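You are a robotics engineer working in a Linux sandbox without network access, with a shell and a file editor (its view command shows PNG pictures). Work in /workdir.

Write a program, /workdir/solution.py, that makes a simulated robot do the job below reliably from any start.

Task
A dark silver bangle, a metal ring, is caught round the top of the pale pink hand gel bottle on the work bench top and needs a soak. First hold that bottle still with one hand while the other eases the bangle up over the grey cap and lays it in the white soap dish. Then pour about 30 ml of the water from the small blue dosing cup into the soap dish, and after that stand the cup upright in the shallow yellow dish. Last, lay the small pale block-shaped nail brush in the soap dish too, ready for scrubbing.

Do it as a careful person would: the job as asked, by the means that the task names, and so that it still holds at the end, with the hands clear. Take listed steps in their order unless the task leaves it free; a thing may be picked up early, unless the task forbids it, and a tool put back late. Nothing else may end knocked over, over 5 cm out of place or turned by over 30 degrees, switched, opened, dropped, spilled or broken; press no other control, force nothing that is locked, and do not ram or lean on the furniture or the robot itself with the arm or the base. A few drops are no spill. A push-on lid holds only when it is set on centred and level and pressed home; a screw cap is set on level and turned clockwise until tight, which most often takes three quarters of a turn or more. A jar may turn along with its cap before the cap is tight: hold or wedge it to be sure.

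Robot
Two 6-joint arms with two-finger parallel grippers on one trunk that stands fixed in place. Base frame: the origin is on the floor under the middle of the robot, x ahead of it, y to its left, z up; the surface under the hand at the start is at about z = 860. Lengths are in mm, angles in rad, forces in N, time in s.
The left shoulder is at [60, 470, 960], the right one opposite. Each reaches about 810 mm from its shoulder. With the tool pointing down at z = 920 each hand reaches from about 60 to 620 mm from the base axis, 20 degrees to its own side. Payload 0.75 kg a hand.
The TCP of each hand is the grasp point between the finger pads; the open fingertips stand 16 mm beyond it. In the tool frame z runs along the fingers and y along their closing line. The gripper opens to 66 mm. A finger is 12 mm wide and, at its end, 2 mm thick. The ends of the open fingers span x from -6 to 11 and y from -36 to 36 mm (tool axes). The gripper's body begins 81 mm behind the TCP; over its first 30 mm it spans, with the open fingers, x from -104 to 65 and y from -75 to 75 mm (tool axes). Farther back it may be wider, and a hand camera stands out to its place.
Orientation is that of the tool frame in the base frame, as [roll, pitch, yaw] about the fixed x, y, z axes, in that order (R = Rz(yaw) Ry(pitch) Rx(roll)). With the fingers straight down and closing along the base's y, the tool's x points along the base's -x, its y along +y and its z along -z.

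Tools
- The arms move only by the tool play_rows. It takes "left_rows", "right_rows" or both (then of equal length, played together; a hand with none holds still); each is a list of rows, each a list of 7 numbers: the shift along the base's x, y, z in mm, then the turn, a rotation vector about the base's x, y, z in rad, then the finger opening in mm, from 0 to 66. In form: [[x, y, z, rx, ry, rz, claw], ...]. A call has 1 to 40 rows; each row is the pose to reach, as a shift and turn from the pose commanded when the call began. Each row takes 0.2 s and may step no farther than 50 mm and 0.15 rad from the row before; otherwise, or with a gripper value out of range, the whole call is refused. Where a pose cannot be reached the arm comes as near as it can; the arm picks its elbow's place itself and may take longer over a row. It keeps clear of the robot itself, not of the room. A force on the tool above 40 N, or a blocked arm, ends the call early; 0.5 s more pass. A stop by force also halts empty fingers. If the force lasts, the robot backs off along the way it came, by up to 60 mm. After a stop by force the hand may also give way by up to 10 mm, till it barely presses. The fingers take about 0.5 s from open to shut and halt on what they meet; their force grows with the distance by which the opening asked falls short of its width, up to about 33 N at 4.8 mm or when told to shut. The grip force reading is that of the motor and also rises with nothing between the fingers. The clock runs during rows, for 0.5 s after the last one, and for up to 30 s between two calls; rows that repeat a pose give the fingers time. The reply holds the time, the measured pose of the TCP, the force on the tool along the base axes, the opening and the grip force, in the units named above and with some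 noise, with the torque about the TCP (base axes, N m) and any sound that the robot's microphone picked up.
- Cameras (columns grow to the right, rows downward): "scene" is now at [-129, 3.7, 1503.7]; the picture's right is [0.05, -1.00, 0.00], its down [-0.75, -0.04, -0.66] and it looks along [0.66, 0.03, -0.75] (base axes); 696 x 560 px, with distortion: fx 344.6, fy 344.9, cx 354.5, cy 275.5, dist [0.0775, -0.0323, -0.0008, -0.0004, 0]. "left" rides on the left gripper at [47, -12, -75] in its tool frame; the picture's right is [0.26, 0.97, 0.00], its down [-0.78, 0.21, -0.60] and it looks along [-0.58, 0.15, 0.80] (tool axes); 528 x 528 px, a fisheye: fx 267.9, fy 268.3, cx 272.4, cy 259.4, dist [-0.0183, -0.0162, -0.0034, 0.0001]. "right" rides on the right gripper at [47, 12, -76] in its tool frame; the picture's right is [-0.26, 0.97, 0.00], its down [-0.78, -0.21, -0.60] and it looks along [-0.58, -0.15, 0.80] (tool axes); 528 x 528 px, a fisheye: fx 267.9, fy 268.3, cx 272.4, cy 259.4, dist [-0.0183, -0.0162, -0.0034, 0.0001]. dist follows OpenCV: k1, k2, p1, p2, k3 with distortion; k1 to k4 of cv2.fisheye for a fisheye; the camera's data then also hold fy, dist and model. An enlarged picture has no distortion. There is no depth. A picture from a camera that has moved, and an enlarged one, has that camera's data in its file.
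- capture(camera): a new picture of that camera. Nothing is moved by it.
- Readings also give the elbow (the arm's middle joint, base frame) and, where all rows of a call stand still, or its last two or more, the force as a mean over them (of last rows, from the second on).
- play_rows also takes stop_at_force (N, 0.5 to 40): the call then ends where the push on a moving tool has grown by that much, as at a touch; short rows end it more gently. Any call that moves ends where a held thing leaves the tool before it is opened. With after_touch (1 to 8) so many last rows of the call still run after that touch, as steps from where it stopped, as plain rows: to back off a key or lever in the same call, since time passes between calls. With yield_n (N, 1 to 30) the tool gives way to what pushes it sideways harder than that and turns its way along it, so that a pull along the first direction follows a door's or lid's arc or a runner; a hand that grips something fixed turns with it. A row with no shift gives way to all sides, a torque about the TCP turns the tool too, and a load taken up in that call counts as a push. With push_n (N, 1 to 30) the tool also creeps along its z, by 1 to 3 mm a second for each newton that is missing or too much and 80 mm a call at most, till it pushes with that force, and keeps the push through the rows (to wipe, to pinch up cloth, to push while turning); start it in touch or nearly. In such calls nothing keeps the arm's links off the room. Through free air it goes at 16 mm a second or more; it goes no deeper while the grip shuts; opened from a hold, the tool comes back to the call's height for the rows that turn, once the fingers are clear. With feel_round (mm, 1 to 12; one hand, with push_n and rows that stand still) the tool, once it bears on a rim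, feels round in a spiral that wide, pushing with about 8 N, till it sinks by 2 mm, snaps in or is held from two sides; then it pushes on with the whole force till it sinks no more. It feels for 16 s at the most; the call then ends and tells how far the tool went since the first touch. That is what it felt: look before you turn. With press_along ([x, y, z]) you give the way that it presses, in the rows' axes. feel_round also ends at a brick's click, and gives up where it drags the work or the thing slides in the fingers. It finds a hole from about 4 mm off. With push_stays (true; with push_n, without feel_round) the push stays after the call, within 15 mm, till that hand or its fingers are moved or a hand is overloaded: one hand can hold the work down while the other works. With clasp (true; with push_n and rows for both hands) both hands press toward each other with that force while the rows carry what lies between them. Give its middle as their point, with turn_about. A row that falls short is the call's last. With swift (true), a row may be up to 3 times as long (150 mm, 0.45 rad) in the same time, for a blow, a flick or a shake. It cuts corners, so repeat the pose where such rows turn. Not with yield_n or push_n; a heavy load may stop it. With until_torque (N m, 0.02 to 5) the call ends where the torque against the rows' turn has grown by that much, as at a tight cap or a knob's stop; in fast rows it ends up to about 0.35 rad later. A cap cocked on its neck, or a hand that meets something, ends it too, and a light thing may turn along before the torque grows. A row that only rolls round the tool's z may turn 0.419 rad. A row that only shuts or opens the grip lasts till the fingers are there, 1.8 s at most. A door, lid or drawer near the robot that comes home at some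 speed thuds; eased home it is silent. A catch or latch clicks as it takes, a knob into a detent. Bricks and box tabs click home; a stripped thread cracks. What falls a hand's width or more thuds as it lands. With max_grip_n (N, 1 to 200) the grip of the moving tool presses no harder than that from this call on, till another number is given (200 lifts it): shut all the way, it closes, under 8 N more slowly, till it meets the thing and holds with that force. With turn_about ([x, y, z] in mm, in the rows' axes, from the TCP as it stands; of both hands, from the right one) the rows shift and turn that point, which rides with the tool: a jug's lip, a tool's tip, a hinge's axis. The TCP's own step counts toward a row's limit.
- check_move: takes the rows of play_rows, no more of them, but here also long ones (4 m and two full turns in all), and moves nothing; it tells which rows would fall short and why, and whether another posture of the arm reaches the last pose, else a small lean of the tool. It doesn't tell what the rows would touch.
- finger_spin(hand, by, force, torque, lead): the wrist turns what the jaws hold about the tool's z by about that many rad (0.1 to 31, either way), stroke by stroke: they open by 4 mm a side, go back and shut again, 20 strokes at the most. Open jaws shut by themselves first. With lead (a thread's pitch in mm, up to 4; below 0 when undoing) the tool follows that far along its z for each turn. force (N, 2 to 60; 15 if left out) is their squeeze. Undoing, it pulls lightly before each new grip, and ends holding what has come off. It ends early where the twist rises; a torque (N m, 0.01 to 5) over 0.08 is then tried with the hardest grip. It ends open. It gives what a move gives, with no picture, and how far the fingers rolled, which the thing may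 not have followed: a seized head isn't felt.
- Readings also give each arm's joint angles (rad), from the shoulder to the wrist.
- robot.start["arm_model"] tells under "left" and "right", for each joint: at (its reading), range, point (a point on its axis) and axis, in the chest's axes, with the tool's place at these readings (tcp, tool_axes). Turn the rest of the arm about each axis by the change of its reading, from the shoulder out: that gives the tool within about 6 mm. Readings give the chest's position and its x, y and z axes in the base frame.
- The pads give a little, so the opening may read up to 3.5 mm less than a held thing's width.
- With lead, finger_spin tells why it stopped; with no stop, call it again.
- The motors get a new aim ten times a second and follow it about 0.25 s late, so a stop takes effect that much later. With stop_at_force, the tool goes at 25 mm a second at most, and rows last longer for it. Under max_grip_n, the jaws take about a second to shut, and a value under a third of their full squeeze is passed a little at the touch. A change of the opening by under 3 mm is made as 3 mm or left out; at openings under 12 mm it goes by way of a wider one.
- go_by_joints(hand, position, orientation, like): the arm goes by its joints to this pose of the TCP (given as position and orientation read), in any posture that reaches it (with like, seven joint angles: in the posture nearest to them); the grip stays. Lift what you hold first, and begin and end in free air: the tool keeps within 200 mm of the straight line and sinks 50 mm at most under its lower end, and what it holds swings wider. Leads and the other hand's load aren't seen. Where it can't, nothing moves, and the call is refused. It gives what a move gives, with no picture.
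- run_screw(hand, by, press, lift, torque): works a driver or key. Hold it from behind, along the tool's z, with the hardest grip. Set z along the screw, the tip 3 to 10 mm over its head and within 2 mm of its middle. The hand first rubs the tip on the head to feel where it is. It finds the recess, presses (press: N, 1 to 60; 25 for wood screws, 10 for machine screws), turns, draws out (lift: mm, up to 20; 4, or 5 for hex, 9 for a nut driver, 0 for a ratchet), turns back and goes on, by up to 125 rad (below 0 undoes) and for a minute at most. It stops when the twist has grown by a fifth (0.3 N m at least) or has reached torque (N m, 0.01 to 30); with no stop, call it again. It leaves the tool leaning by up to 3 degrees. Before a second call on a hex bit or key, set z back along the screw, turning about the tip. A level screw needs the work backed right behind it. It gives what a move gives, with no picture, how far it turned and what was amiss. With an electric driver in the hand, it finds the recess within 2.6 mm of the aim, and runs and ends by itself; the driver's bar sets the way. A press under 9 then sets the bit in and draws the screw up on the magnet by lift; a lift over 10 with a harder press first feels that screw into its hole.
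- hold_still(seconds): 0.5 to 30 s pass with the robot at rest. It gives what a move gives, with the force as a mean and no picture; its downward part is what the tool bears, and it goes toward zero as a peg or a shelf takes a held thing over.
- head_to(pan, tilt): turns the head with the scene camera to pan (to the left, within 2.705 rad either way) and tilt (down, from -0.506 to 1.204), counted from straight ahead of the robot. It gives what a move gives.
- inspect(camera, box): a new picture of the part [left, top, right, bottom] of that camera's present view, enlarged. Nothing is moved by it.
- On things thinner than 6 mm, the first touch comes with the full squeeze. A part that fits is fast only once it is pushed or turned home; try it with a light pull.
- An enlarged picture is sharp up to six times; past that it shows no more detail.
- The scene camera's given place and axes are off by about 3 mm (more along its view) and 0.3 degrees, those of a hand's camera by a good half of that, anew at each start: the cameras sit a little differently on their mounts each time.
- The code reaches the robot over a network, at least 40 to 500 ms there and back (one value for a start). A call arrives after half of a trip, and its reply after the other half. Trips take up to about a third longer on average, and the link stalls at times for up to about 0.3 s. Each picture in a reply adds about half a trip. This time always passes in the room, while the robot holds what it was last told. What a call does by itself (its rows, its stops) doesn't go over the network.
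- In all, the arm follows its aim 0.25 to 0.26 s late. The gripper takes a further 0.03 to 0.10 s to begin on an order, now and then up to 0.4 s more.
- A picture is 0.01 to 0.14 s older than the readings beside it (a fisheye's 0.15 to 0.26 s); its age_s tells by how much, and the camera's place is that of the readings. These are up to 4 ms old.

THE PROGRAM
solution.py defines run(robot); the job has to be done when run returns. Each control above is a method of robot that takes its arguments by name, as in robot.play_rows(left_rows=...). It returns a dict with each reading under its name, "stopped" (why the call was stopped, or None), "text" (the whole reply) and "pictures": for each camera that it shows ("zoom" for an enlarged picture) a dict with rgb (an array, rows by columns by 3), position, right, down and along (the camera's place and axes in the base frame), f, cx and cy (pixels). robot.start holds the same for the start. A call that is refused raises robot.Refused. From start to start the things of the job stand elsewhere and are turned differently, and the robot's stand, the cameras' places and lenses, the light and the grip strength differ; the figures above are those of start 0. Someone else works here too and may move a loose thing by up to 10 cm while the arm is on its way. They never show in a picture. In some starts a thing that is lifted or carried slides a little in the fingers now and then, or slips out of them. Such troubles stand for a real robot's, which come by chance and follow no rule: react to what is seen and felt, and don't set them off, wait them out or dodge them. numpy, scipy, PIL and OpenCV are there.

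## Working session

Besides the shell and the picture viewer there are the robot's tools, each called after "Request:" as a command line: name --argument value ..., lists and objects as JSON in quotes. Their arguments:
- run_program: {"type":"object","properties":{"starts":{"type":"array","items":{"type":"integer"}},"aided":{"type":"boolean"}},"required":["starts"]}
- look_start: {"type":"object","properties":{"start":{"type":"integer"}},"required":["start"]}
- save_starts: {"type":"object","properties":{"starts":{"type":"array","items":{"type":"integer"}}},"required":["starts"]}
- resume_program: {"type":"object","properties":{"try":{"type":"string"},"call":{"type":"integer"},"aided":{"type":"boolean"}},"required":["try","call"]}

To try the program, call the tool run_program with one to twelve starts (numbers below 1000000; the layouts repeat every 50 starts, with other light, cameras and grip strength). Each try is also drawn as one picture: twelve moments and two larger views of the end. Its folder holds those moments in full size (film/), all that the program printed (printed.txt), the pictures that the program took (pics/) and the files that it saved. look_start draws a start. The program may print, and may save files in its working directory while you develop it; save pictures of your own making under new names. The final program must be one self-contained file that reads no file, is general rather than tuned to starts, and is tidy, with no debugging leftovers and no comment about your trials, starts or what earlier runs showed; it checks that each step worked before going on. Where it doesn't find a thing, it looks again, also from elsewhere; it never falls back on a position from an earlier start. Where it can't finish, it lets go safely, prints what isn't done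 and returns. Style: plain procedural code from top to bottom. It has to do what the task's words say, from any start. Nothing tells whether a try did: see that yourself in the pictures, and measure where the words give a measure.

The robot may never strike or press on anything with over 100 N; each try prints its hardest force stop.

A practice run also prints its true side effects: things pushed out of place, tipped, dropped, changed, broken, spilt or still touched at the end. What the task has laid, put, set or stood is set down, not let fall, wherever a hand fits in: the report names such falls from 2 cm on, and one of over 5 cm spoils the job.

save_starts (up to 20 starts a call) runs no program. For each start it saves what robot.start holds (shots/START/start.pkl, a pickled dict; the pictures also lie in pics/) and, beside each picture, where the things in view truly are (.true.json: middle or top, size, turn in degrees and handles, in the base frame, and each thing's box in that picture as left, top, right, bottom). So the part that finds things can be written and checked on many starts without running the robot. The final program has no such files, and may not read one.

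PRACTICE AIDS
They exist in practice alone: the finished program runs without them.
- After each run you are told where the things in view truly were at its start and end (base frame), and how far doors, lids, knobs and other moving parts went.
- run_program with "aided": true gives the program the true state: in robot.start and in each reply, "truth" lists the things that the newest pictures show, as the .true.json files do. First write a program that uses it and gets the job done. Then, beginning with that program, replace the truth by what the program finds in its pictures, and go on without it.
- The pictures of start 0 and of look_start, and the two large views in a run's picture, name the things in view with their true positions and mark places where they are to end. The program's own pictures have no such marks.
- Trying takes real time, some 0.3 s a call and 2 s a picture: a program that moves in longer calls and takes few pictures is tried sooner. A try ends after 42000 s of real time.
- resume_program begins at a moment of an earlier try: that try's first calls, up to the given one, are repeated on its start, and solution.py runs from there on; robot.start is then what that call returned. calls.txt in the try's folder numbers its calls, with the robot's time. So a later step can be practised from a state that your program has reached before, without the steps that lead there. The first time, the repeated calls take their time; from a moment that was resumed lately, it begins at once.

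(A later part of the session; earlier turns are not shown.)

```bash
cd /workdir; ls; ls src
```

```text
dev
pics
runs
shots
solution.py
src
start0
view
a_geom.py
b_see.py
c_arm.py
d_plan.py
e_look.py
f_task.py
```

```bash
cd /workdir; cp solution.py dev/solution_034.py; rm -rf dev/src_034; cp -r src dev/src_034; md5sum solution.py; grep -n -i "truth\|open(\|pickle\|start [0-9]" solution.py
```

```text
360b59b25606e48c849c39cb786b5009  solution.py
```

Request:
run_program --starts '[832,835,836,838,839,843,844,845,846,849,817,815]' --aided false

```text
start 832: the program ran to its end; ended at 327 s after 141 calls; force stops 0; side effects: none; picture: runs/034_start832/film.png
truly, at the start (base frame, mm): hand gel bottle middle [390.0, -150.0, 926.0], turned 90.0 degrees; silver bangle middle [390.0, -150.0, 955.0], turned 90.0 degrees; soap dish top [397.0, -41.0, 865.0], turned -9.0 degrees; dosing cup middle [374.0, 185.0, 888.0], turned 80.0 degrees; soap dish middle [397.0, -41.0, 883.0], turned -9.0 degrees; coin dish top [260.0, 90.0, 863.0], turned 3.0 degrees; nail brush middle [319.0, -131.0, 866.0], turned -10.0 degrees; hand gel bottle cap middle [390.0, -150.0, 988.0], turned 90.0 degrees; coin dish middle [260.0, 90.0, 870.0], turned 3.0 degrees; rechargeable battery middle [500.0, -170.0, 885.0], turned 90.0 degrees; rechargeable battery middle [520.0, -120.0, 885.0], turned 90.0 degrees; rechargeable battery middle [520.0, -220.0, 885.0], turned 90.0 degrees; rechargeable battery middle [500.0, -270.0, 885.0], turned 90.0 degrees; measuring jug middle [550.0, 100.0, 932.0], turned -170.0 degrees; rechargeable battery middle [520.0, -320.0, 885.0], turned 90.0 degrees; alarm test button middle [553.0, -412.0, 937.0], slid to -0.0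 (shut 0.0, open 3.0)
truly, at the end (base frame, mm): hand gel bottle middle [393.0, -149.0, 927.0], turned 90.0 degrees; silver bangle middle [396.0, -40.0, 872.0], turned 114.0 degrees; soap dish top [397.0, -41.0, 865.0], turned -9.0 degrees; dosing cup middle [260.0, 90.0, 892.0], turned 51.0 degrees; soap dish middle [397.0, -41.0, 883.0], turned -9.0 degrees; coin dish top [260.0, 90.0, 863.0], turned 3.0 degrees; nail brush middle [402.0, -40.0, 877.0], turned -14.0 degrees; alarm test button middle [553.0, -412.0, 937.0], slid to -0.0 (shut 0.0, open 3.0); refill pot middle [530.0, -560.0, 900.0], turned 90.0 degrees; alarm battery cover middle [607.0, -488.0, 965.0], turned to 165.0 degrees (shut 0.0, open 165.0); carbon monoxide alarm middle [552.0, -430.0, 899.0], turned -100.0 degrees; travel pot middle [510.0, -645.0, 892.0], turned 90.0 degrees; hand gel bottle cap middle [393.0, -149.0, 989.0], turned 90.0 degrees; rechargeable battery middle [520.0, -320.0, 885.0], turned 90.0 degrees; folded glasses middle [510.0, 290.0, 881.0], turned -98.0 degrees; rechargeable battery middle [500.0, -270.0, 885.0], turned 90.0 degrees
truly, parts that move: alarm test button slides from 0 (shut) to 3 (open) mm: -0 at the start, -0 to -0 on the way, -0 at the end; alarm battery cover turns from 0 (shut) to 165 (open) degrees: 165 at the start, 165 to 165 on the way, 165 at the end; dental drawer slides from 0 (shut) to 350 (open) mm: 0 at the start, 0 to 0 on the way, 0 at the end; ultrasonic start button slides from 0 (shut) to 3 (open) mm: -0 at the start, -0 to -0 on the way, -0 at the end
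Setback: the right hand does not see the brush where it was
Done, with 28 ml poured.

start 835: the program ran to its end; ended at 271 s after 116 calls; force stops 0; side effects: none; picture: runs/034_start835/film.png
truly, at the start (base frame, mm): hand gel bottle middle [440.0, -200.0, 926.0], turned 90.0 degrees; silver bangle middle [440.0, -200.0, 955.0], turned 90.0 degrees; soap dish top [440.0, -30.0, 865.0], turned 90.0 degrees; dosing cup middle [437.0, 148.0, 888.0], turned -168.0 degrees; soap dish middle [440.0, -30.0, 883.0], turned 90.0 degrees; coin dish top [308.0, 45.0, 863.0], turned -145.0 degrees; nail brush middle [322.0, -120.0, 866.0], turned 170.0 degrees; hand gel bottle cap middle [440.0, -200.0, 988.0], turned 90.0 degrees; coin dish middle [308.0, 45.0, 870.0], turned -145.0 degrees; rechargeable battery middle [550.0, -220.0, 885.0], turned 90.0 degrees; rechargeable battery middle [570.0, -170.0, 885.0], turned 90.0 degrees; rechargeable battery middle [570.0, -270.0, 885.0], turned 90.0 degrees; rechargeable battery middle [550.0, -320.0, 885.0], turned 90.0 degrees; measuring jug middle [600.0, 50.0, 932.0], turned -170.0 degrees; folded glasses middle [560.0, 240.0, 881.0], turned -98.0 degrees; rechargeable battery middle [570.0, -370.0, 885.0], turned 90.0 degrees
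truly, at the end (base frame, mm): hand gel bottle middle [442.0, -198.0, 927.0], turned 90.0 degrees; soap dish top [440.0, -30.0, 865.0], turned 90.0 degrees; dosing cup middle [307.0, 45.0, 892.0], turned 174.0 degrees; soap dish middle [440.0, -30.0, 883.0], turned 90.0 degrees; coin dish top [308.0, 45.0, 863.0], turned -145.0 degrees; nail brush middle [445.0, -30.0, 877.0], turned 151.0 degrees; hand gel bottle cap middle [442.0, -198.0, 989.0], turned 90.0 degrees; alarm test button middle [603.0, -462.0, 937.0], slid to -0.0 (shut 0.0, open 3.0); rechargeable battery middle [570.0, -370.0, 885.0], turned 90.0 degrees; carbon monoxide alarm middle [601.0, -481.0, 899.0], turned -100.0 degrees; rechargeable battery middle [550.0, -320.0, 885.0], turned 90.0 degrees; refill pot middle [580.0, -610.0, 900.0], turned 90.0 degrees; alarm battery cover middle [657.0, -539.0, 965.0], turned to 165.0 degrees (shut 0.0, open 165.0); travel pot middle [560.0, -695.0, 892.0], turned 90.0 degrees; rechargeable battery middle [570.0, -270.0, 885.0], turned 90.0 degrees; folded glasses middle [560.0, 240.0, 881.0], turned -98.0 degrees
truly, parts that move: alarm test button slides from 0 (shut) to 3 (open) mm: -0 at the start, -0 to -0 on the way, -0 at the end; alarm battery cover turns from 0 (shut) to 165 (open) degrees: 165 at the start, 165 to 165 on the way, 165 at the end; dental drawer slides from 0 (shut) to 350 (open) mm: 0 at the start, 0 to 0 on the way, 0 at the end; ultrasonic start button slides from 0 (shut) to 3 (open) mm: -0 at the start, -0 to -0 on the way, -0 at the end; pegs drawer slides from 0 (shut) to 350 (open) mm: 0 at the start, 0 to 0 on the way, 0 at the end; tester probe arm turns from 0 (shut) to 105 (open) degrees: 100 at the start, 100 to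 100 on the way, 100 at the end
Done, with 30 ml poured.

start 836: the program ran to its end; ended at 480 s after 161 calls; force stops 0; side effects: none; picture: runs/034_start836/film.png
truly, at the start (base frame, mm): hand gel bottle middle [390.0, -100.0, 926.0], turned 90.0 degrees; silver bangle middle [390.0, -100.0, 955.0], turned 90.0 degrees; soap dish top [377.0, 61.0, 865.0], turned 79.0 degrees; dosing cup middle [422.0, 315.0, 888.0], turned 148.0 degrees; soap dish middle [377.0, 61.0, 883.0], turned 79.0 degrees; coin dish top [243.0, 179.0, 863.0], turned -126.0 degrees; nail brush middle [264.0, 48.0, 866.0], turned 180.0 degrees; hand gel bottle cap middle [390.0, -100.0, 988.0], turned 90.0 degrees; coin dish middle [243.0, 179.0, 870.0], turned -126.0 degrees; measuring jug middle [550.0, 150.0, 932.0], turned -170.0 degrees; rechargeable battery middle [500.0, -120.0, 885.0], turned 90.0 degrees; rechargeable battery middle [520.0, -70.0, 885.0], turned 90.0 degrees; folded glasses middle [510.0, 340.0, 881.0], turned -98.0 degrees; rechargeable battery middle [520.0, -170.0, 885.0], turned 90.0 degrees; rechargeable battery middle [500.0, -220.0, 885.0], turned 90.0 degrees; gum shield middle [613.0, 256.0, 867.0], turned 110.0 degrees
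truly, at the end (base frame, mm): hand gel bottle middle [393.0, -99.0, 927.0], turned 90.0 degrees; silver bangle middle [377.0, 61.0, 872.0], turned 49.0 degrees; soap dish top [377.0, 61.0, 865.0], turned 79.0 degrees; dosing cup middle [243.0, 178.0, 892.0], turned 33.0 degrees; soap dish middle [377.0, 61.0, 883.0], turned 79.0 degrees; coin dish top [243.0, 179.0, 863.0], turned -126.0 degrees; nail brush middle [373.0, 61.0, 878.0], turned -175.0 degrees; refill pot middle [530.0, -510.0, 900.0], turned 90.0 degrees; alarm test button middle [553.0, -362.0, 937.0], slid to -0.0 (shut 0.0, open 3.0); travel pot middle [510.0, -595.0, 892.0], turned 90.0 degrees; alarm battery cover middle [607.0, -439.0, 965.0], turned to 165.0 degrees (shut 0.0, open 165.0); carbon monoxide alarm middle [551.0, -381.0, 899.0], turned -100.0 degrees; folded glasses middle [510.0, 340.0, 881.0], turned -98.0 degrees; rechargeable battery middle [520.0, -270.0, 885.0], turned 90.0 degrees; soda cup middle [520.0, -690.0, 900.0], turned 90.0 degrees; hand gel bottle cap middle [393.0, -99.0, 989.0], turned 90.0 degrees
truly, parts that move: alarm test button slides from 0 (shut) to 3 (open) mm: -0 at the start, -0 to -0 on the way, -0 at the end; alarm battery cover turns from 0 (shut) to 165 (open) degrees: 165 at the start, 165 to 165 on the way, 165 at the end; tester probe arm turns from 0 (shut) to 105 (open) degrees: 100 at the start, 100 to 100 on the way, 100 at the end; tester contact slides from 0 (shut) to 2 (open) mm: -0 at the start, -0 to -0 on the way, -0 at the end; dental drawer slides from 0 (shut) to 350 (open) mm: 0 at the start, 0 to 0 on the way, 0 at the end; alarm battery contact slides from 0 (shut) to 2 (open) mm: -0 at the start, -0 to -0 on the way, -0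 at the end; ultrasonic start button slides from 0 (shut) to 3 (open) mm: -0 at the start, -0 to -0 on the way, -0 at the end; pegs drawer slides from 0 (shut) to 350 (open) mm: 0 at the start, 0 to 0 on the way, 0 at the end
Setback: the cup has slid in the fingers
Done, with 32 ml poured.

start 838: the program ran to its end; ended at 300 s after 118 calls; force stops 0; side effects: none; picture: runs/034_start838/film.png
truly, at the start (base frame, mm): hand gel bottle middle [490.0, -150.0, 926.0], turned 90.0 degrees; silver bangle middle [490.0, -150.0, 955.0], turned 90.0 degrees; soap dish top [457.0, 30.0, 865.0], turned -94.0 degrees; dosing cup middle [508.0, 261.0, 888.0], turned 99.0 degrees; soap dish middle [457.0, 30.0, 883.0], turned -94.0 degrees; coin dish top [379.0, 265.0, 863.0], turned -26.0 degrees; nail brush middle [397.0, -86.0, 866.0], turned -54.0 degrees; coin dish middle [379.0, 265.0, 870.0], turned -26.0 degrees; soda cup middle [620.0, -740.0, 900.0], turned 90.0 degrees; travel pot middle [610.0, -645.0, 892.0], turned 90.0 degrees; hand gel bottle cap middle [490.0, -150.0, 988.0], turned 90.0 degrees; refill pot middle [630.0, -560.0, 900.0], turned 90.0 degrees; measuring jug middle [650.0, 100.0, 932.0], turned -170.0 degrees; kitchen scale middle [655.0, -920.0, 869.0], turned 0.0 degrees; alarm battery cover middle [707.0, -489.0, 965.0], turned to 165.0 degrees (shut 0.0, open 165.0); folded glasses middle [610.0, 290.0, 881.0], turned -98.0 degrees
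truly, at the end (base frame, mm): hand gel bottle middle [490.0, -148.0, 927.0], turned 90.0 degrees; silver bangle middle [456.0, 29.0, 872.0], turned 76.0 degrees; soap dish top [457.0, 30.0, 865.0], turned -94.0 degrees; dosing cup middle [377.0, 264.0, 892.0], turned 85.0 degrees; soap dish middle [457.0, 30.0, 883.0], turned -94.0 degrees; coin dish top [379.0, 265.0, 863.0], turned -26.0 degrees; nail brush middle [454.0, 31.0, 878.0], turned -49.0 degrees; coin dish middle [379.0, 265.0, 870.0], turned -26.0 degrees; hand gel bottle cap middle [490.0, -148.0, 989.0], turned 90.0 degrees; alarm test button middle [653.0, -412.0, 937.0], slid to -0.0 (shut 0.0, open 3.0); refill pot middle [630.0, -560.0, 900.0], turned 90.0 degrees; travel pot middle [610.0, -645.0, 892.0], turned 90.0 degrees; carbon monoxide alarm middle [651.0, -431.0, 899.0], turned -100.0 degrees; alarm battery cover middle [707.0, -489.0, 965.0], turned to 165.0 degrees (shut 0.0, open 165.0); rechargeable battery middle [620.0, -320.0, 885.0], turned 90.0 degrees
truly, parts that move: alarm battery cover turns from 0 (shut) to 165 (open) degrees: 165 at the start, 165 to 165 on the way, 165 at the end; alarm test button slides from 0 (shut) to 3 (open) mm: -0 at the start, -0 to -0 on the way, -0 at the end; dental drawer slides from 0 (shut) to 350 (open) mm: 0 at the start, 0 to 0 on the way, 0 at the end; ultrasonic start button slides from 0 (shut) to 3 (open) mm: -0 at the start, -0 to -0 on the way, -0 at the end; pegs drawer slides from 0 (shut) to 350 (open) mm: 0 at the start, 0 to 0 on the way, 0 at the end; ultrasonic cleaner lid turns from 0 (shut) to 105 (open) degrees: -0 at the start, -0 to -0 on the way, -0 at the end
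Done, with 29 ml poured.

start 839: the program ran to its end; ended at 256 s after 117 calls; force stops 0; side effects: none; picture: runs/034_start839/film.png
truly, at the start (base frame, mm): hand gel bottle middle [490.0, -150.0, 926.0], turned 90.0 degrees; silver bangle middle [490.0, -150.0, 955.0], turned 90.0 degrees; soap dish top [490.0, 20.0, 865.0], turned 90.0 degrees; dosing cup middle [503.0, 186.0, 888.0], turned -116.0 degrees; soap dish middle [490.0, 20.0, 883.0], turned 90.0 degrees; coin dish top [340.0, 50.0, 863.0], turned -87.0 degrees; nail brush middle [422.0, -114.0, 866.0], turned 40.0 degrees; coin dish middle [340.0, 50.0, 870.0], turned -87.0 degrees; hand gel bottle cap middle [490.0, -150.0, 988.0], turned 90.0 degrees; soda cup middle [620.0, -740.0, 900.0], turned 90.0 degrees; travel pot middle [610.0, -645.0, 892.0], turned 90.0 degrees; refill pot middle [630.0, -560.0, 900.0], turned 90.0 degrees; measuring jug middle [650.0, 100.0, 932.0], turned -170.0 degrees; kitchen scale middle [655.0, -920.0, 869.0], turned 0.0 degrees
truly, at the end (base frame, mm): hand gel bottle middle [493.0, -149.0, 927.0], turned 90.0 degrees; silver bangle middle [489.0, 22.0, 872.0], turned 92.0 degrees; soap dish top [489.0, 20.0, 865.0], turned 91.0 degrees; dosing cup middle [342.0, 51.0, 892.0], turned -138.0 degrees; soap dish middle [489.0, 20.0, 883.0], turned 91.0 degrees; coin dish top [340.0, 50.0, 863.0], turned -87.0 degrees; nail brush middle [489.0, 20.0, 883.0], turned 48.0 degrees; hand gel bottle cap middle [493.0, -149.0, 989.0], turned 90.0 degrees; alarm test button middle [653.0, -412.0, 937.0], slid to -0.0 (shut 0.0, open 3.0); refill pot middle [630.0, -560.0, 900.0], turned 90.0 degrees
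truly, parts that move: alarm test button slides from 0 (shut) to 3 (open) mm: -0 at the start, -0 to -0 on the way, -0 at the end; alarm battery cover turns from 0 (shut) to 165 (open) degrees: 165 at the start, 165 to 165 on the way, 165 at the end; dental drawer slides from 0 (shut) to 350 (open) mm: 0 at the start, 0 to 0 on the way, 0 at the end; tester contact slides from 0 (shut) to 2 (open) mm: -0 at the start, -0 to -0 on the way, -0 at the end; ultrasonic start button slides from 0 (shut) to 3 (open) mm: -0 at the start, -0 to -0 on the way, -0 at the end; ultrasonic cleaner lid turns from 0 (shut) to 105 (open) degrees: -0 at the start, -0 to -0 on the way, -0 at the end; pegs drawer slides from 0 (shut) to 350 (open) mm: 0 at the start, 0 to 0 on the way, 0 at the end
Done, with 28 ml poured.

start 843: the program ran to its end; ended at 235 s after 112 calls; force stops 0; side effects: none; picture: runs/034_start843/film.png
truly, at the start (base frame, mm): hand gel bottle middle [390.0, -150.0, 926.0], turned 90.0 degrees; silver bangle middle [390.0, -150.0, 955.0], turned 90.0 degrees; soap dish top [361.0, 86.0, 865.0], turned -16.0 degrees; dosing cup middle [408.0, 244.0, 888.0], turned 112.0 degrees; soap dish middle [361.0, 86.0, 883.0], turned -16.0 degrees; coin dish top [258.0, 229.0, 863.0], turned -46.0 degrees; nail brush middle [221.0, -13.0, 866.0], turned 87.0 degrees; hand gel bottle cap middle [390.0, -150.0, 988.0], turned 90.0 degrees; coin dish middle [258.0, 229.0, 870.0], turned -46.0 degrees; measuring jug middle [550.0, 100.0, 932.0], turned -170.0 degrees; folded glasses middle [510.0, 290.0, 881.0], turned -98.0 degrees; rechargeable battery middle [500.0, -170.0, 885.0], turned 90.0 degrees; rechargeable battery middle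 [520.0, -120.0, 885.0], turned 90.0 degrees; rechargeable battery middle [520.0, -220.0, 885.0], turned 90.0 degrees; rechargeable battery middle [500.0, -270.0, 885.0], turned 90.0 degrees; gum shield middle [613.0, 206.0, 867.0], turned 110.0 degrees
truly, at the end (base frame, mm): hand gel bottle middle [392.0, -149.0, 927.0], turned 90.0 degrees; silver bangle middle [359.0, 86.0, 872.0], turned 104.0 degrees; soap dish top [361.0, 86.0, 865.0], turned -16.0 degrees; dosing cup middle [258.0, 227.0, 892.0], turned 74.0 degrees; soap dish middle [361.0, 86.0, 883.0], turned -16.0 degrees; coin dish top [258.0, 229.0, 863.0], turned -46.0 degrees; nail brush middle [359.0, 87.0, 883.0], turned 83.0 degrees; alarm test button middle [553.0, -412.0, 937.0], slid to -0.0 (shut 0.0, open 3.0); refill pot middle [530.0, -560.0, 900.0], turned 90.0 degrees; alarm battery cover middle [607.0, -489.0, 965.0], turned to 165.0 degrees (shut 0.0, open 165.0); carbon monoxide alarm middle [551.0, -431.0, 899.0], turned -100.0 degrees; travel pot middle [510.0, -645.0, 892.0], turned 90.0 degrees; hand gel bottle cap middle [392.0, -149.0, 989.0], turned 90.0 degrees; rechargeable battery middle [520.0, -320.0, 885.0], turned 90.0 degrees; rechargeable battery middle [500.0, -270.0, 885.0], turned 90.0 degrees; coin dish middle [258.0, 229.0, 870.0], turned -46.0 degrees
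truly, parts that move: alarm test button slides from 0 (shut) to 3 (open) mm: -0 at the start, -0 to -0 on the way, -0 at the end; alarm battery cover turns from 0 (shut) to 165 (open) degrees: 165 at the start, 165 to 165 on the way, 165 at the end; dental drawer slides from 0 (shut) to 350 (open) mm: 0 at the start, 0 to 0 on the way, 0 at the end; ultrasonic start button slides from 0 (shut) to 3 (open) mm: -0 at the start, -0 to -0 on the way, -0 at the end; pegs drawer slides from 0 (shut) to 350 (open) mm: 0 at the start, 0 to 0 on the way, 0 at the end
Done, with 30 ml poured.

start 844: the program ran to its end; ended at 292 s after 114 calls; force stops 0; side effects: none; picture: runs/034_start844/film.png
truly, at the start (base frame, mm): hand gel bottle middle [390.0, -100.0, 926.0], turned 90.0 degrees; silver bangle middle [390.0, -100.0, 955.0], turned 90.0 degrees; soap dish top [402.0, -3.0, 865.0], turned 6.0 degrees; dosing cup middle [373.0, 221.0, 888.0], turned 14.0 degrees; soap dish middle [402.0, -3.0, 883.0], turned 6.0 degrees; coin dish top [282.0, 129.0, 863.0], turned 93.0 degrees; nail brush middle [322.0, -130.0, 866.0], turned -166.0 degrees; hand gel bottle cap middle [390.0, -100.0, 988.0], turned 90.0 degrees; coin dish middle [282.0, 129.0, 870.0], turned 93.0 degrees; rechargeable battery middle [500.0, -120.0, 885.0], turned 90.0 degrees; measuring jug middle [550.0, 150.0, 932.0], turned -170.0 degrees; rechargeable battery middle [520.0, -70.0, 885.0], turned 90.0 degrees; rechargeable battery middle [520.0, -170.0, 885.0], turned 90.0 degrees; rechargeable battery middle [500.0, -220.0, 885.0], turned 90.0 degrees; rechargeable battery middle [520.0, -270.0, 885.0], turned 90.0 degrees; folded glasses middle [510.0,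 340.0, 881.0], turned -98.0 degrees
truly, at the end (base frame, mm): hand gel bottle middle [393.0, -99.0, 927.0], turned 89.0 degrees; silver bangle middle [401.0, -3.0, 872.0], turned 123.0 degrees; soap dish top [401.0, -3.0, 865.0], turned 7.0 degrees; dosing cup middle [281.0, 128.0, 892.0], turned -3.0 degrees; soap dish middle [401.0, -3.0, 883.0], turned 7.0 degrees; coin dish top [282.0, 129.0, 863.0], turned 93.0 degrees; nail brush middle [401.0, -4.0, 883.0], turned 149.0 degrees; refill pot middle [530.0, -510.0, 900.0], turned 90.0 degrees; alarm test button middle [553.0, -362.0, 937.0], slid to -0.0 (shut 0.0, open 3.0); travel pot middle [510.0, -595.0, 892.0], turned 90.0 degrees; alarm battery cover middle [607.0, -439.0, 965.0], turned to 165.0 degrees (shut 0.0, open 165.0); folded glasses middle [510.0, 340.0, 881.0], turned -98.0 degrees; carbon monoxide alarm middle [551.0, -381.0, 899.0], turned -100.0 degrees; soda cup middle [520.0, -690.0, 900.0], turned 90.0 degrees; rechargeable battery middle [520.0, -270.0, 885.0], turned 90.0 degrees; hand gel bottle cap middle [393.0, -99.0, 989.0], turned 89.0 degrees
truly, parts that move: alarm test button slides from 0 (shut) to 3 (open) mm: -0 at the start, -0 to -0 on the way, -0 at the end; alarm battery cover turns from 0 (shut) to 165 (open) degrees: 165 at the start, 165 to 165 on the way, 165 at the end; tester contact slides from 0 (shut) to 2 (open) mm: -0 at the start, -0 to -0 on the way, -0 at the end; dental drawer slides from 0 (shut) to 350 (open) mm: 0 at the start, 0 to 0 on the way, 0 at the end; ultrasonic start button slides from 0 (shut) to 3 (open) mm: -0 at the start, -0 to -0 on the way, -0 at the end
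Done, with 28 ml poured.

start 845: the program ran to its end; ended at 299 s after 120 calls; force stops 0; side effects: none; picture: runs/034_start845/film.png
truly, at the start (base frame, mm): hand gel bottle middle [440.0, -100.0, 926.0], turned 90.0 degrees; silver bangle middle [440.0, -100.0, 955.0], turned 90.0 degrees; soap dish top [440.0, 56.0, 865.0], turned 91.0 degrees; dosing cup middle [465.0, 299.0, 888.0], turned 150.0 degrees; soap dish middle [440.0, 56.0, 883.0], turned 91.0 degrees; coin dish top [343.0, 234.0, 863.0], turned 62.0 degrees; nail brush middle [354.0, 31.0, 866.0], turned -148.0 degrees; hand gel bottle cap middle [440.0, -100.0, 988.0], turned 90.0 degrees; coin dish middle [343.0, 234.0, 870.0], turned 62.0 degrees; rechargeable battery middle [570.0, -70.0, 885.0], turned 90.0 degrees; rechargeable battery middle [570.0, -170.0, 885.0], turned 90.0 degrees; rechargeable battery middle [550.0, -220.0, 885.0], turned 90.0 degrees; measuring jug middle [600.0, 150.0, 932.0], turned -170.0 degrees; rechargeable battery middle [570.0, -270.0, 885.0], turned 90.0 degrees; folded glasses middle [560.0, 340.0, 881.0], turned -98.0 degrees; comb middle [660.0, -50.0, 862.0], turned -92.0 degrees
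truly, at the end (base frame, mm): hand gel bottle middle [444.0, -99.0, 927.0], turned 90.0 degrees; silver bangle middle [438.0, 56.0, 872.0], turned 51.0 degrees; soap dish top [440.0, 56.0, 865.0], turned 91.0 degrees; dosing cup middle [342.0, 232.0, 892.0], turned 123.0 degrees; soap dish middle [440.0, 56.0, 883.0], turned 91.0 degrees; coin dish top [343.0, 234.0, 863.0], turned 62.0 degrees; nail brush middle [441.0, 61.0, 876.0], turned -154.0 degrees; coin dish middle [343.0, 234.0, 870.0], turned 62.0 degrees; refill pot middle [580.0, -510.0, 900.0], turned 90.0 degrees; alarm test button middle [603.0, -362.0, 937.0], slid to -0.0 (shut 0.0, open 3.0); travel pot middle [560.0, -595.0, 892.0], turned 90.0 degrees; folded glasses middle [560.0, 340.0, 881.0], turned -98.0 degrees; alarm battery cover middle [657.0, -439.0, 965.0], turned to 165.0 degrees (shut 0.0, open 165.0); alarm battery contact middle [650.0, -431.0, 949.0], slid to -0.0 (shut 0.0, open 2.0); carbon monoxide alarm middle [601.0, -381.0, 899.0], turned -100.0 degrees; soda cup middle [570.0, -690.0, 900.0], turned 90.0 degrees
truly, parts that move: alarm battery cover turns from 0 (shut) to 165 (open) degrees: 165 at the start, 165 to 165 on the way, 165 at the end; alarm test button slides from 0 (shut) to 3 (open) mm: -0 at the start, -0 to -0 on the way, -0 at the end; dental drawer slides from 0 (shut) to 350 (open) mm: 0 at the start, 0 to 0 on the way, 0 at the end; tester contact slides from 0 (shut) to 2 (open) mm: -0 at the start, -0 to -0 on the way, -0 at the end; ultrasonic start button slides from 0 (shut) to 3 (open) mm: -0 at the start, -0 to -0 on the way, -0 at the end; pegs drawer slides from 0 (shut) to 350 (open) mm: 0 at the start, 0 to 0 on the way, 0 at the end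; ultrasonic cleaner lid turns from 0 (shut) to 105 (open) degrees: -0 at the start, -0 to -0 on the way, -0 at the end; alarm battery contact slides from 0 (shut) to 2 (open) mm: -0 at the start, -0 to -0 on the way, -0 at the end
Done, with 30 ml poured.

start 846: the program ran to its end; ended at 269 s after 113 calls; force stops 0; side effects: none; picture: runs/034_start846/film.png
truly, at the start (base frame, mm): hand gel bottle middle [390.0, -200.0, 926.0], turned 90.0 degrees; silver bangle middle [390.0, -200.0, 955.0], turned 90.0 degrees; soap dish top [392.0, -55.0, 865.0], turned -87.0 degrees; dosing cup middle [365.0, 129.0, 888.0], turned -43.0 degrees; soap dish middle [392.0, -55.0, 883.0], turned -87.0 degrees; coin dish top [249.0, -14.0, 863.0], turned -70.0 degrees; nail brush middle [292.0, -181.0, 866.0], turned 123.0 degrees; hand gel bottle cap middle [390.0, -200.0, 988.0], turned 90.0 degrees; coin dish middle [249.0, -14.0, 870.0], turned -70.0 degrees; rechargeable battery middle [500.0, -220.0, 885.0], turned 90.0 degrees; rechargeable battery middle [520.0, -170.0, 885.0], turned 90.0 degrees; measuring jug middle [550.0, 50.0, 932.0], turned -170.0 degrees; rechargeable battery middle [500.0, -320.0, 885.0], turned 90.0 degrees; rechargeable battery middle [520.0, -270.0, 885.0], turned 90.0 degrees; rechargeable battery middle [520.0, -370.0, 885.0], turned 90.0 degrees; folded glasses middle [510.0, 240.0, 881.0], turned -98.0 degrees
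truly, at the end (base frame, mm): hand gel bottle middle [388.0, -200.0, 927.0], turned 90.0 degrees; silver bangle middle [391.0, -55.0, 872.0], turned 74.0 degrees; soap dish top [392.0, -55.0, 865.0], turned -87.0 degrees; dosing cup middle [250.0, -14.0, 892.0], turned -63.0 degrees; soap dish middle [392.0, -55.0, 883.0], turned -87.0 degrees; coin dish top [249.0, -14.0, 863.0], turned -70.0 degrees; nail brush middle [393.0, -56.0, 882.0], turned 142.0 degrees; alarm test button middle [553.0, -462.0, 937.0], slid to -0.0 (shut 0.0, open 3.0); hand gel bottle cap middle [388.0, -200.0, 989.0], turned 90.0 degrees; carbon monoxide alarm middle [551.0, -481.0, 899.0], turned -100.0 degrees; alarm battery cover middle [607.0, -539.0, 965.0], turned to 165.0 degrees (shut 0.0, open 165.0); rechargeable battery middle [520.0, -370.0, 885.0], turned 90.0 degrees; refill pot middle [530.0, -610.0, 900.0], turned 90.0 degrees; rechargeable battery middle [500.0, -320.0, 885.0], turned 90.0 degrees; travel pot middle [510.0, -695.0, 892.0], turned 90.0 degrees; rechargeable battery middle [520.0, -270.0, 885.0], turned 90.0 degrees
truly, parts that move: alarm test button slides from 0 (shut) to 3 (open) mm: -0 at the start, -0 to -0 on the way, -0 at the end; alarm battery cover turns from 0 (shut) to 165 (open) degrees: 165 at the start, 165 to 165 on the way, 165 at the end; tester contact slides from 0 (shut) to 2 (open) mm: -0 at the start, -0 to -0 on the way, -0 at the end; dental drawer slides from 0 (shut) to 350 (open) mm: 0 at the start, 0 to 0 on the way, 0 at the end; ultrasonic start button slides from 0 (shut) to 3 (open) mm: -0 at the start, -0 to -0 on the way, -0 at the end
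Done, with 30 ml poured.

start 849: the program ran to its end; ended at 259 s after 112 calls; force stops 0; side effects: none; picture: runs/034_start849/film.png
truly, at the start (base frame, mm): hand gel bottle middle [390.0, -150.0, 926.0], turned 90.0 degrees; silver bangle middle [390.0, -150.0, 955.0], turned 90.0 degrees; soap dish top [332.0, 31.0, 865.0], turned 133.0 degrees; dosing cup middle [391.0, 273.0, 888.0], turned 150.0 degrees; soap dish middle [332.0, 31.0, 883.0], turned 133.0 degrees; coin dish top [234.0, 171.0, 863.0], turned 10.0 degrees; nail brush middle [240.0, -175.0, 866.0], turned 6.0 degrees; hand gel bottle cap middle [390.0, -150.0, 988.0], turned 90.0 degrees; coin dish middle [234.0, 171.0, 870.0], turned 10.0 degrees; rechargeable battery middle [500.0, -170.0, 885.0], turned 90.0 degrees; rechargeable battery middle [520.0, -120.0, 885.0], turned 90.0 degrees; measuring jug middle [550.0, 100.0, 932.0], turned -170.0 degrees; rechargeable battery middle [520.0, -220.0, 885.0], turned 90.0 degrees; rechargeable battery middle [500.0, -270.0, 885.0], turned 90.0 degrees; folded glasses middle [510.0, 290.0, 881.0], turned -98.0 degrees; rechargeable battery middle [520.0, -320.0, 885.0], turned 90.0 degrees
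truly, at the end (base frame, mm): hand gel bottle middle [391.0, -149.0, 927.0], turned 90.0 degrees; silver bangle middle [334.0, 29.0, 872.0], turned 100.0 degrees; soap dish top [332.0, 31.0, 865.0], turned 133.0 degrees; dosing cup middle [234.0, 171.0, 892.0], turned 70.0 degrees; soap dish middle [332.0, 31.0, 883.0], turned 133.0 degrees; coin dish top [234.0, 171.0, 863.0], turned 10.0 degrees; nail brush middle [329.0, 28.0, 877.0], turned -7.0 degrees; alarm test button middle [553.0, -412.0, 937.0], slid to -0.0 (shut 0.0, open 3.0); refill pot middle [530.0, -560.0, 900.0], turned 90.0 degrees; alarm battery cover middle [607.0, -489.0, 965.0], turned to 165.0 degrees (shut 0.0, open 165.0); carbon monoxide alarm middle [551.0, -431.0, 899.0], turned -100.0 degrees; travel pot middle [510.0, -645.0, 892.0], turned 90.0 degrees; hand gel bottle cap middle [391.0, -149.0, 989.0], turned 90.0 degrees; rechargeable battery middle [520.0, -320.0, 885.0], turned 90.0 degrees; folded glasses middle [510.0, 290.0, 881.0], turned -98.0 degrees; rechargeable battery middle [500.0, -270.0, 885.0], turned 90.0 degrees
truly, parts that move: alarm test button slides from 0 (shut) to 3 (open) mm: -0 at the start, -0 to -0 on the way, -0 at the end; alarm battery cover turns from 0 (shut) to 165 (open) degrees: 165 at the start, 165 to 165 on the way, 165 at the end; tester probe arm turns from 0 (shut) to 105 (open) degrees: 100 at the start, 100 to 100 on the way, 100 at the end; tester contact slides from 0 (shut) to 2 (open) mm: -0 at the start, -0 to -0 on the way, -0 at the end; dental drawer slides from 0 (shut) to 350 (open) mm: 0 at the start, 0 to 0 on the way, 0 at the end; pegs drawer slides from 0 (shut) to 350 (open) mm: 0 at the start, 0 to 0 on the way, 0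 at the end; ultrasonic start button slides from 0 (shut) to 3 (open) mm: -0 at the start, -0 to -0 on the way, -0 at the end
Done, with 28 ml poured.

start 817: the program ran to its end; ended at 290 s after 132 calls; force stops 0; side effects: none; picture: runs/034_start817/film.png
truly, at the start (base frame, mm): hand gel bottle middle [440.0, -150.0, 926.0], turned 90.0 degrees; silver bangle middle [440.0, -150.0, 955.0], turned 90.0 degrees; soap dish top [435.0, -17.0, 865.0], turned -91.0 degrees; dosing cup middle [456.0, 197.0, 888.0], turned 26.0 degrees; soap dish middle [435.0, -17.0, 883.0], turned -91.0 degrees; coin dish top [322.0, 81.0, 863.0], turned -98.0 degrees; nail brush middle [337.0, -113.0, 866.0], turned -26.0 degrees; hand gel bottle cap middle [440.0, -150.0, 988.0], turned 90.0 degrees; coin dish middle [322.0, 81.0, 870.0], turned -98.0 degrees; rechargeable battery middle [550.0, -170.0, 885.0], turned 90.0 degrees; rechargeable battery middle [550.0, -270.0, 885.0], turned 90.0 degrees; rechargeable battery middle [570.0, -120.0, 885.0], turned 90.0 degrees; rechargeable battery middle [570.0, -220.0, 885.0], turned 90.0 degrees; rechargeable battery middle [570.0, -320.0, 885.0], turned 90.0 degrees; measuring jug middle [600.0, 100.0, 932.0], turned -170.0 degrees; folded glasses middle [560.0, 290.0, 881.0], turned -98.0 degrees
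truly, at the end (base frame, mm): hand gel bottle middle [443.0, -149.0, 927.0], turned 90.0 degrees; silver bangle middle [436.0, -18.0, 872.0], turned 76.0 degrees; soap dish top [435.0, -16.0, 865.0], turned -90.0 degrees; dosing cup middle [320.0, 81.0, 892.0], turned 7.0 degrees; soap dish middle [435.0, -16.0, 883.0], turned -90.0 degrees; coin dish top [322.0, 81.0, 863.0], turned -98.0 degrees; nail brush middle [436.0, -16.0, 883.0], turned 22.0 degrees; alarm test button middle [603.0, -412.0, 937.0], slid to -0.0 (shut 0.0, open 3.0); hand gel bottle cap middle [443.0, -149.0, 989.0], turned 90.0 degrees; refill pot middle [580.0, -560.0, 900.0], turned 90.0 degrees; carbon monoxide alarm middle [601.0, -431.0, 899.0], turned -100.0 degrees; alarm battery cover middle [657.0, -489.0, 965.0], turned to 165.0 degrees (shut 0.0, open 165.0); travel pot middle [560.0, -645.0, 892.0], turned 90.0 degrees; rechargeable battery middle [570.0, -320.0, 885.0], turned 90.0 degrees; folded glasses middle [560.0, 290.0, 881.0], turned -98.0 degrees; rechargeable battery middle [550.0, -270.0, 885.0], turned 90.0 degrees
truly, parts that move: alarm test button slides from 0 (shut) to 3 (open) mm: -0 at the start, -0 to -0 on the way, -0 at the end; alarm battery cover turns from 0 (shut) to 165 (open) degrees: 165 at the start, 165 to 165 on the way, 165 at the end; dental drawer slides from 0 (shut) to 350 (open) mm: 0 at the start, 0 to 0 on the way, 0 at the end; tester contact slides from 0 (shut) to 2 (open) mm: -0 at the start, -0 to -0 on the way, -0 at the end; alarm battery contact slides from 0 (shut) to 2 (open) mm: -0 at the start, -0 to -0 on the way, -0 at the end; ultrasonic start button slides from 0 (shut) to 3 (open) mm: -0 at the start, -0 to -0 on the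 way, -0 at the end; pegs drawer slides from 0 (shut) to 350 (open) mm: 0 at the start, 0 to 0 on the way, 0 at the end; ultrasonic cleaner lid turns from 0 (shut) to 105 (open) degrees: -0 at the start, -0 to -0 on the way, -0 at the end
Setback: the right hand does not see the brush where it was
Done, with 30 ml poured.

start 815: the program ran to its end; ended at 284 s after 117 calls; force stops 0; side effects: none; picture: runs/034_start815/film.png
truly, at the start (base frame, mm): hand gel bottle middle [440.0, -200.0, 926.0], turned 90.0 degrees; silver bangle middle [440.0, -200.0, 955.0], turned 90.0 degrees; soap dish top [440.0, -30.0, 865.0], turned 90.0 degrees; dosing cup middle [454.0, 223.0, 888.0], turned -149.0 degrees; soap dish middle [440.0, -30.0, 883.0], turned 90.0 degrees; coin dish top [306.0, 5.0, 863.0], turned -148.0 degrees; nail brush middle [301.0, -163.0, 866.0], turned -90.0 degrees; hand gel bottle cap middle [440.0, -200.0, 988.0], turned 90.0 degrees; coin dish middle [306.0, 5.0, 870.0], turned -148.0 degrees; measuring jug middle [600.0, 50.0, 932.0], turned -170.0 degrees; rechargeable battery middle [550.0, -220.0, 885.0], turned 90.0 degrees; rechargeable battery middle [570.0, -170.0, 885.0], turned 90.0 degrees; folded glasses middle [560.0, 240.0, 881.0], turned -98.0 degrees; rechargeable battery middle [570.0, -270.0, 885.0], turned 90.0 degrees; rechargeable battery middle [550.0, -320.0, 885.0], turned 90.0 degrees
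truly, at the end (base frame, mm): hand gel bottle middle [444.0, -199.0, 927.0], turned 90.0 degrees; silver bangle middle [440.0, -31.0, 872.0], turned 76.0 degrees; soap dish top [440.0, -30.0, 865.0], turned 90.0 degrees; dosing cup middle [305.0, 6.0, 892.0], turned 142.0 degrees; soap dish middle [440.0, -30.0, 883.0], turned 90.0 degrees; coin dish top [306.0, 5.0, 863.0], turned -148.0 degrees; nail brush middle [440.0, -30.0, 883.0], turned -70.0 degrees; hand gel bottle cap middle [444.0, -199.0, 989.0], turned 90.0 degrees; alarm test button middle [603.0, -462.0, 937.0], slid to -0.0 (shut 0.0, open 3.0); rechargeable battery middle [570.0, -370.0, 885.0], turned 90.0 degrees; carbon monoxide alarm middle [602.0, -480.0, 899.0], turned -100.0 degrees; rechargeable battery middle [550.0, -320.0, 885.0], turned 90.0 degrees; refill pot middle [580.0, -610.0, 900.0], turned 90.0 degrees; alarm battery cover middle [657.0, -538.0, 965.0], turned to 165.0 degrees (shut 0.0, open 165.0); travel pot middle [560.0, -695.0, 892.0], turned 90.0 degrees; rechargeable battery middle [570.0, -270.0, 885.0], turned 90.0 degrees
truly, parts that move: alarm test button slides from 0 (shut) to 3 (open) mm: -0 at the start, -0 to -0 on the way, -0 at the end; alarm battery cover turns from 0 (shut) to 165 (open) degrees: 165 at the start, 165 to 165 on the way, 165 at the end; dental drawer slides from 0 (shut) to 350 (open) mm: 0 at the start, 0 to 0 on the way, 0 at the end; alarm battery contact slides from 0 (shut) to 2 (open) mm: -0 at the start, -0 to -0 on the way, -0 at the end; ultrasonic start button slides from 0 (shut) to 3 (open) mm: -0 at the start, -0 to -0 on the way, -0 at the end; pegs drawer slides from 0 (shut) to 350 (open) mm: 0 at the start, 0 to 0 on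 the way, 0 at the end; ultrasonic cleaner lid turns from 0 (shut) to 105 (open) degrees: -0 at the start, -0 to -0 on the way, -0 at the end
Done, with 30 ml poured.
```

```bash
cd /workdir; export OMP_NUM_THREADS=1 OPENBLAS_NUM_THREADS=1; md5sum solution.py dev/solution_034.py; cat dev/ends.py; python dev/ends.py 034; ls runs/034_start836 runs/034_start836/film; cat dev/slides2.py
```

```text
360b59b25606e48c849c39cb786b5009  solution.py
360b59b25606e48c849c39cb786b5009  dev/solution_034.py
import sys, glob, os, cv2, numpy as np
run=sys.argv[1]; tiles=[]
for d in sorted(glob.glob(f'runs/{run}_start*')):
    z=sorted(glob.glob(d+'/pics/*_zoom.png'))[-1]
    im=cv2.imread(z); im=cv2.resize(im,(420,int(420*im.shape[0]/im.shape[1])),interpolation=cv2.INTER_AREA)
    im=cv2.resize(im,(420,340))
    cv2.putText(im,d.split('start')[1],(5,22),0,0.8,(0,0,255),2); tiles.append(im)
while len(tiles)%4: tiles.append(np.zeros_like(tiles[0]))
cv2.imwrite('view/ends.png',np.vstack([np.hstack(tiles[i:i+4]) for i in range(0,len(tiles),4)]))
runs/034_start836:
calls.txt
film
film.png
pics
printed.txt
solution.py

runs/034_start836/film:
00_0s.png
01_27s.png
02_56s.png
03_81s.png
04_113s.png
05_140s.png
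06_196s.png
07_256s.png
08_296s.png
09_365s.png
10_423s.png
11_480s.png
import sys; sys.path.insert(0,'/workdir/dev')
from slides import *
from multiprocessing import Pool
def one(d):
    eye=eye_of(d); out=[]; h=nominal()
    for f in sorted(glob.glob(d+'/pics/*_left.png'))[1:]:
        v=own(f,eye)
        if v['colour']['blue'][130:250,230:340].mean()<0.6: continue
        best=(0,None)
        for pitch,search in ((0,0),(0,27),(-.3,27),(.3,27)):
            g=turned_about(centre_of('cup',h),[0,pitch,0])@h
            m,s=fit(v,[('cup',g)],[6,1.5,6,.15,.25,.08],search)
            if s>best[0]: best=(s,m@g)
            if best[0]>.7: break
        if best[0]>.5: h=best[1]
        out.append('%.2f %s'%(best[0],desc(best[1]).replace('z ','').replace(' back ','/').replace(' lean ','/')))
    return d[-3:]+': '+' | '.join(out)
if __name__=='__main__':
    for l in Pool(4).map(one,[d for r in sys.argv[1:] for d in sorted(glob.glob(f'/workdir/runs/{r}_start*'))]): print(l)
```

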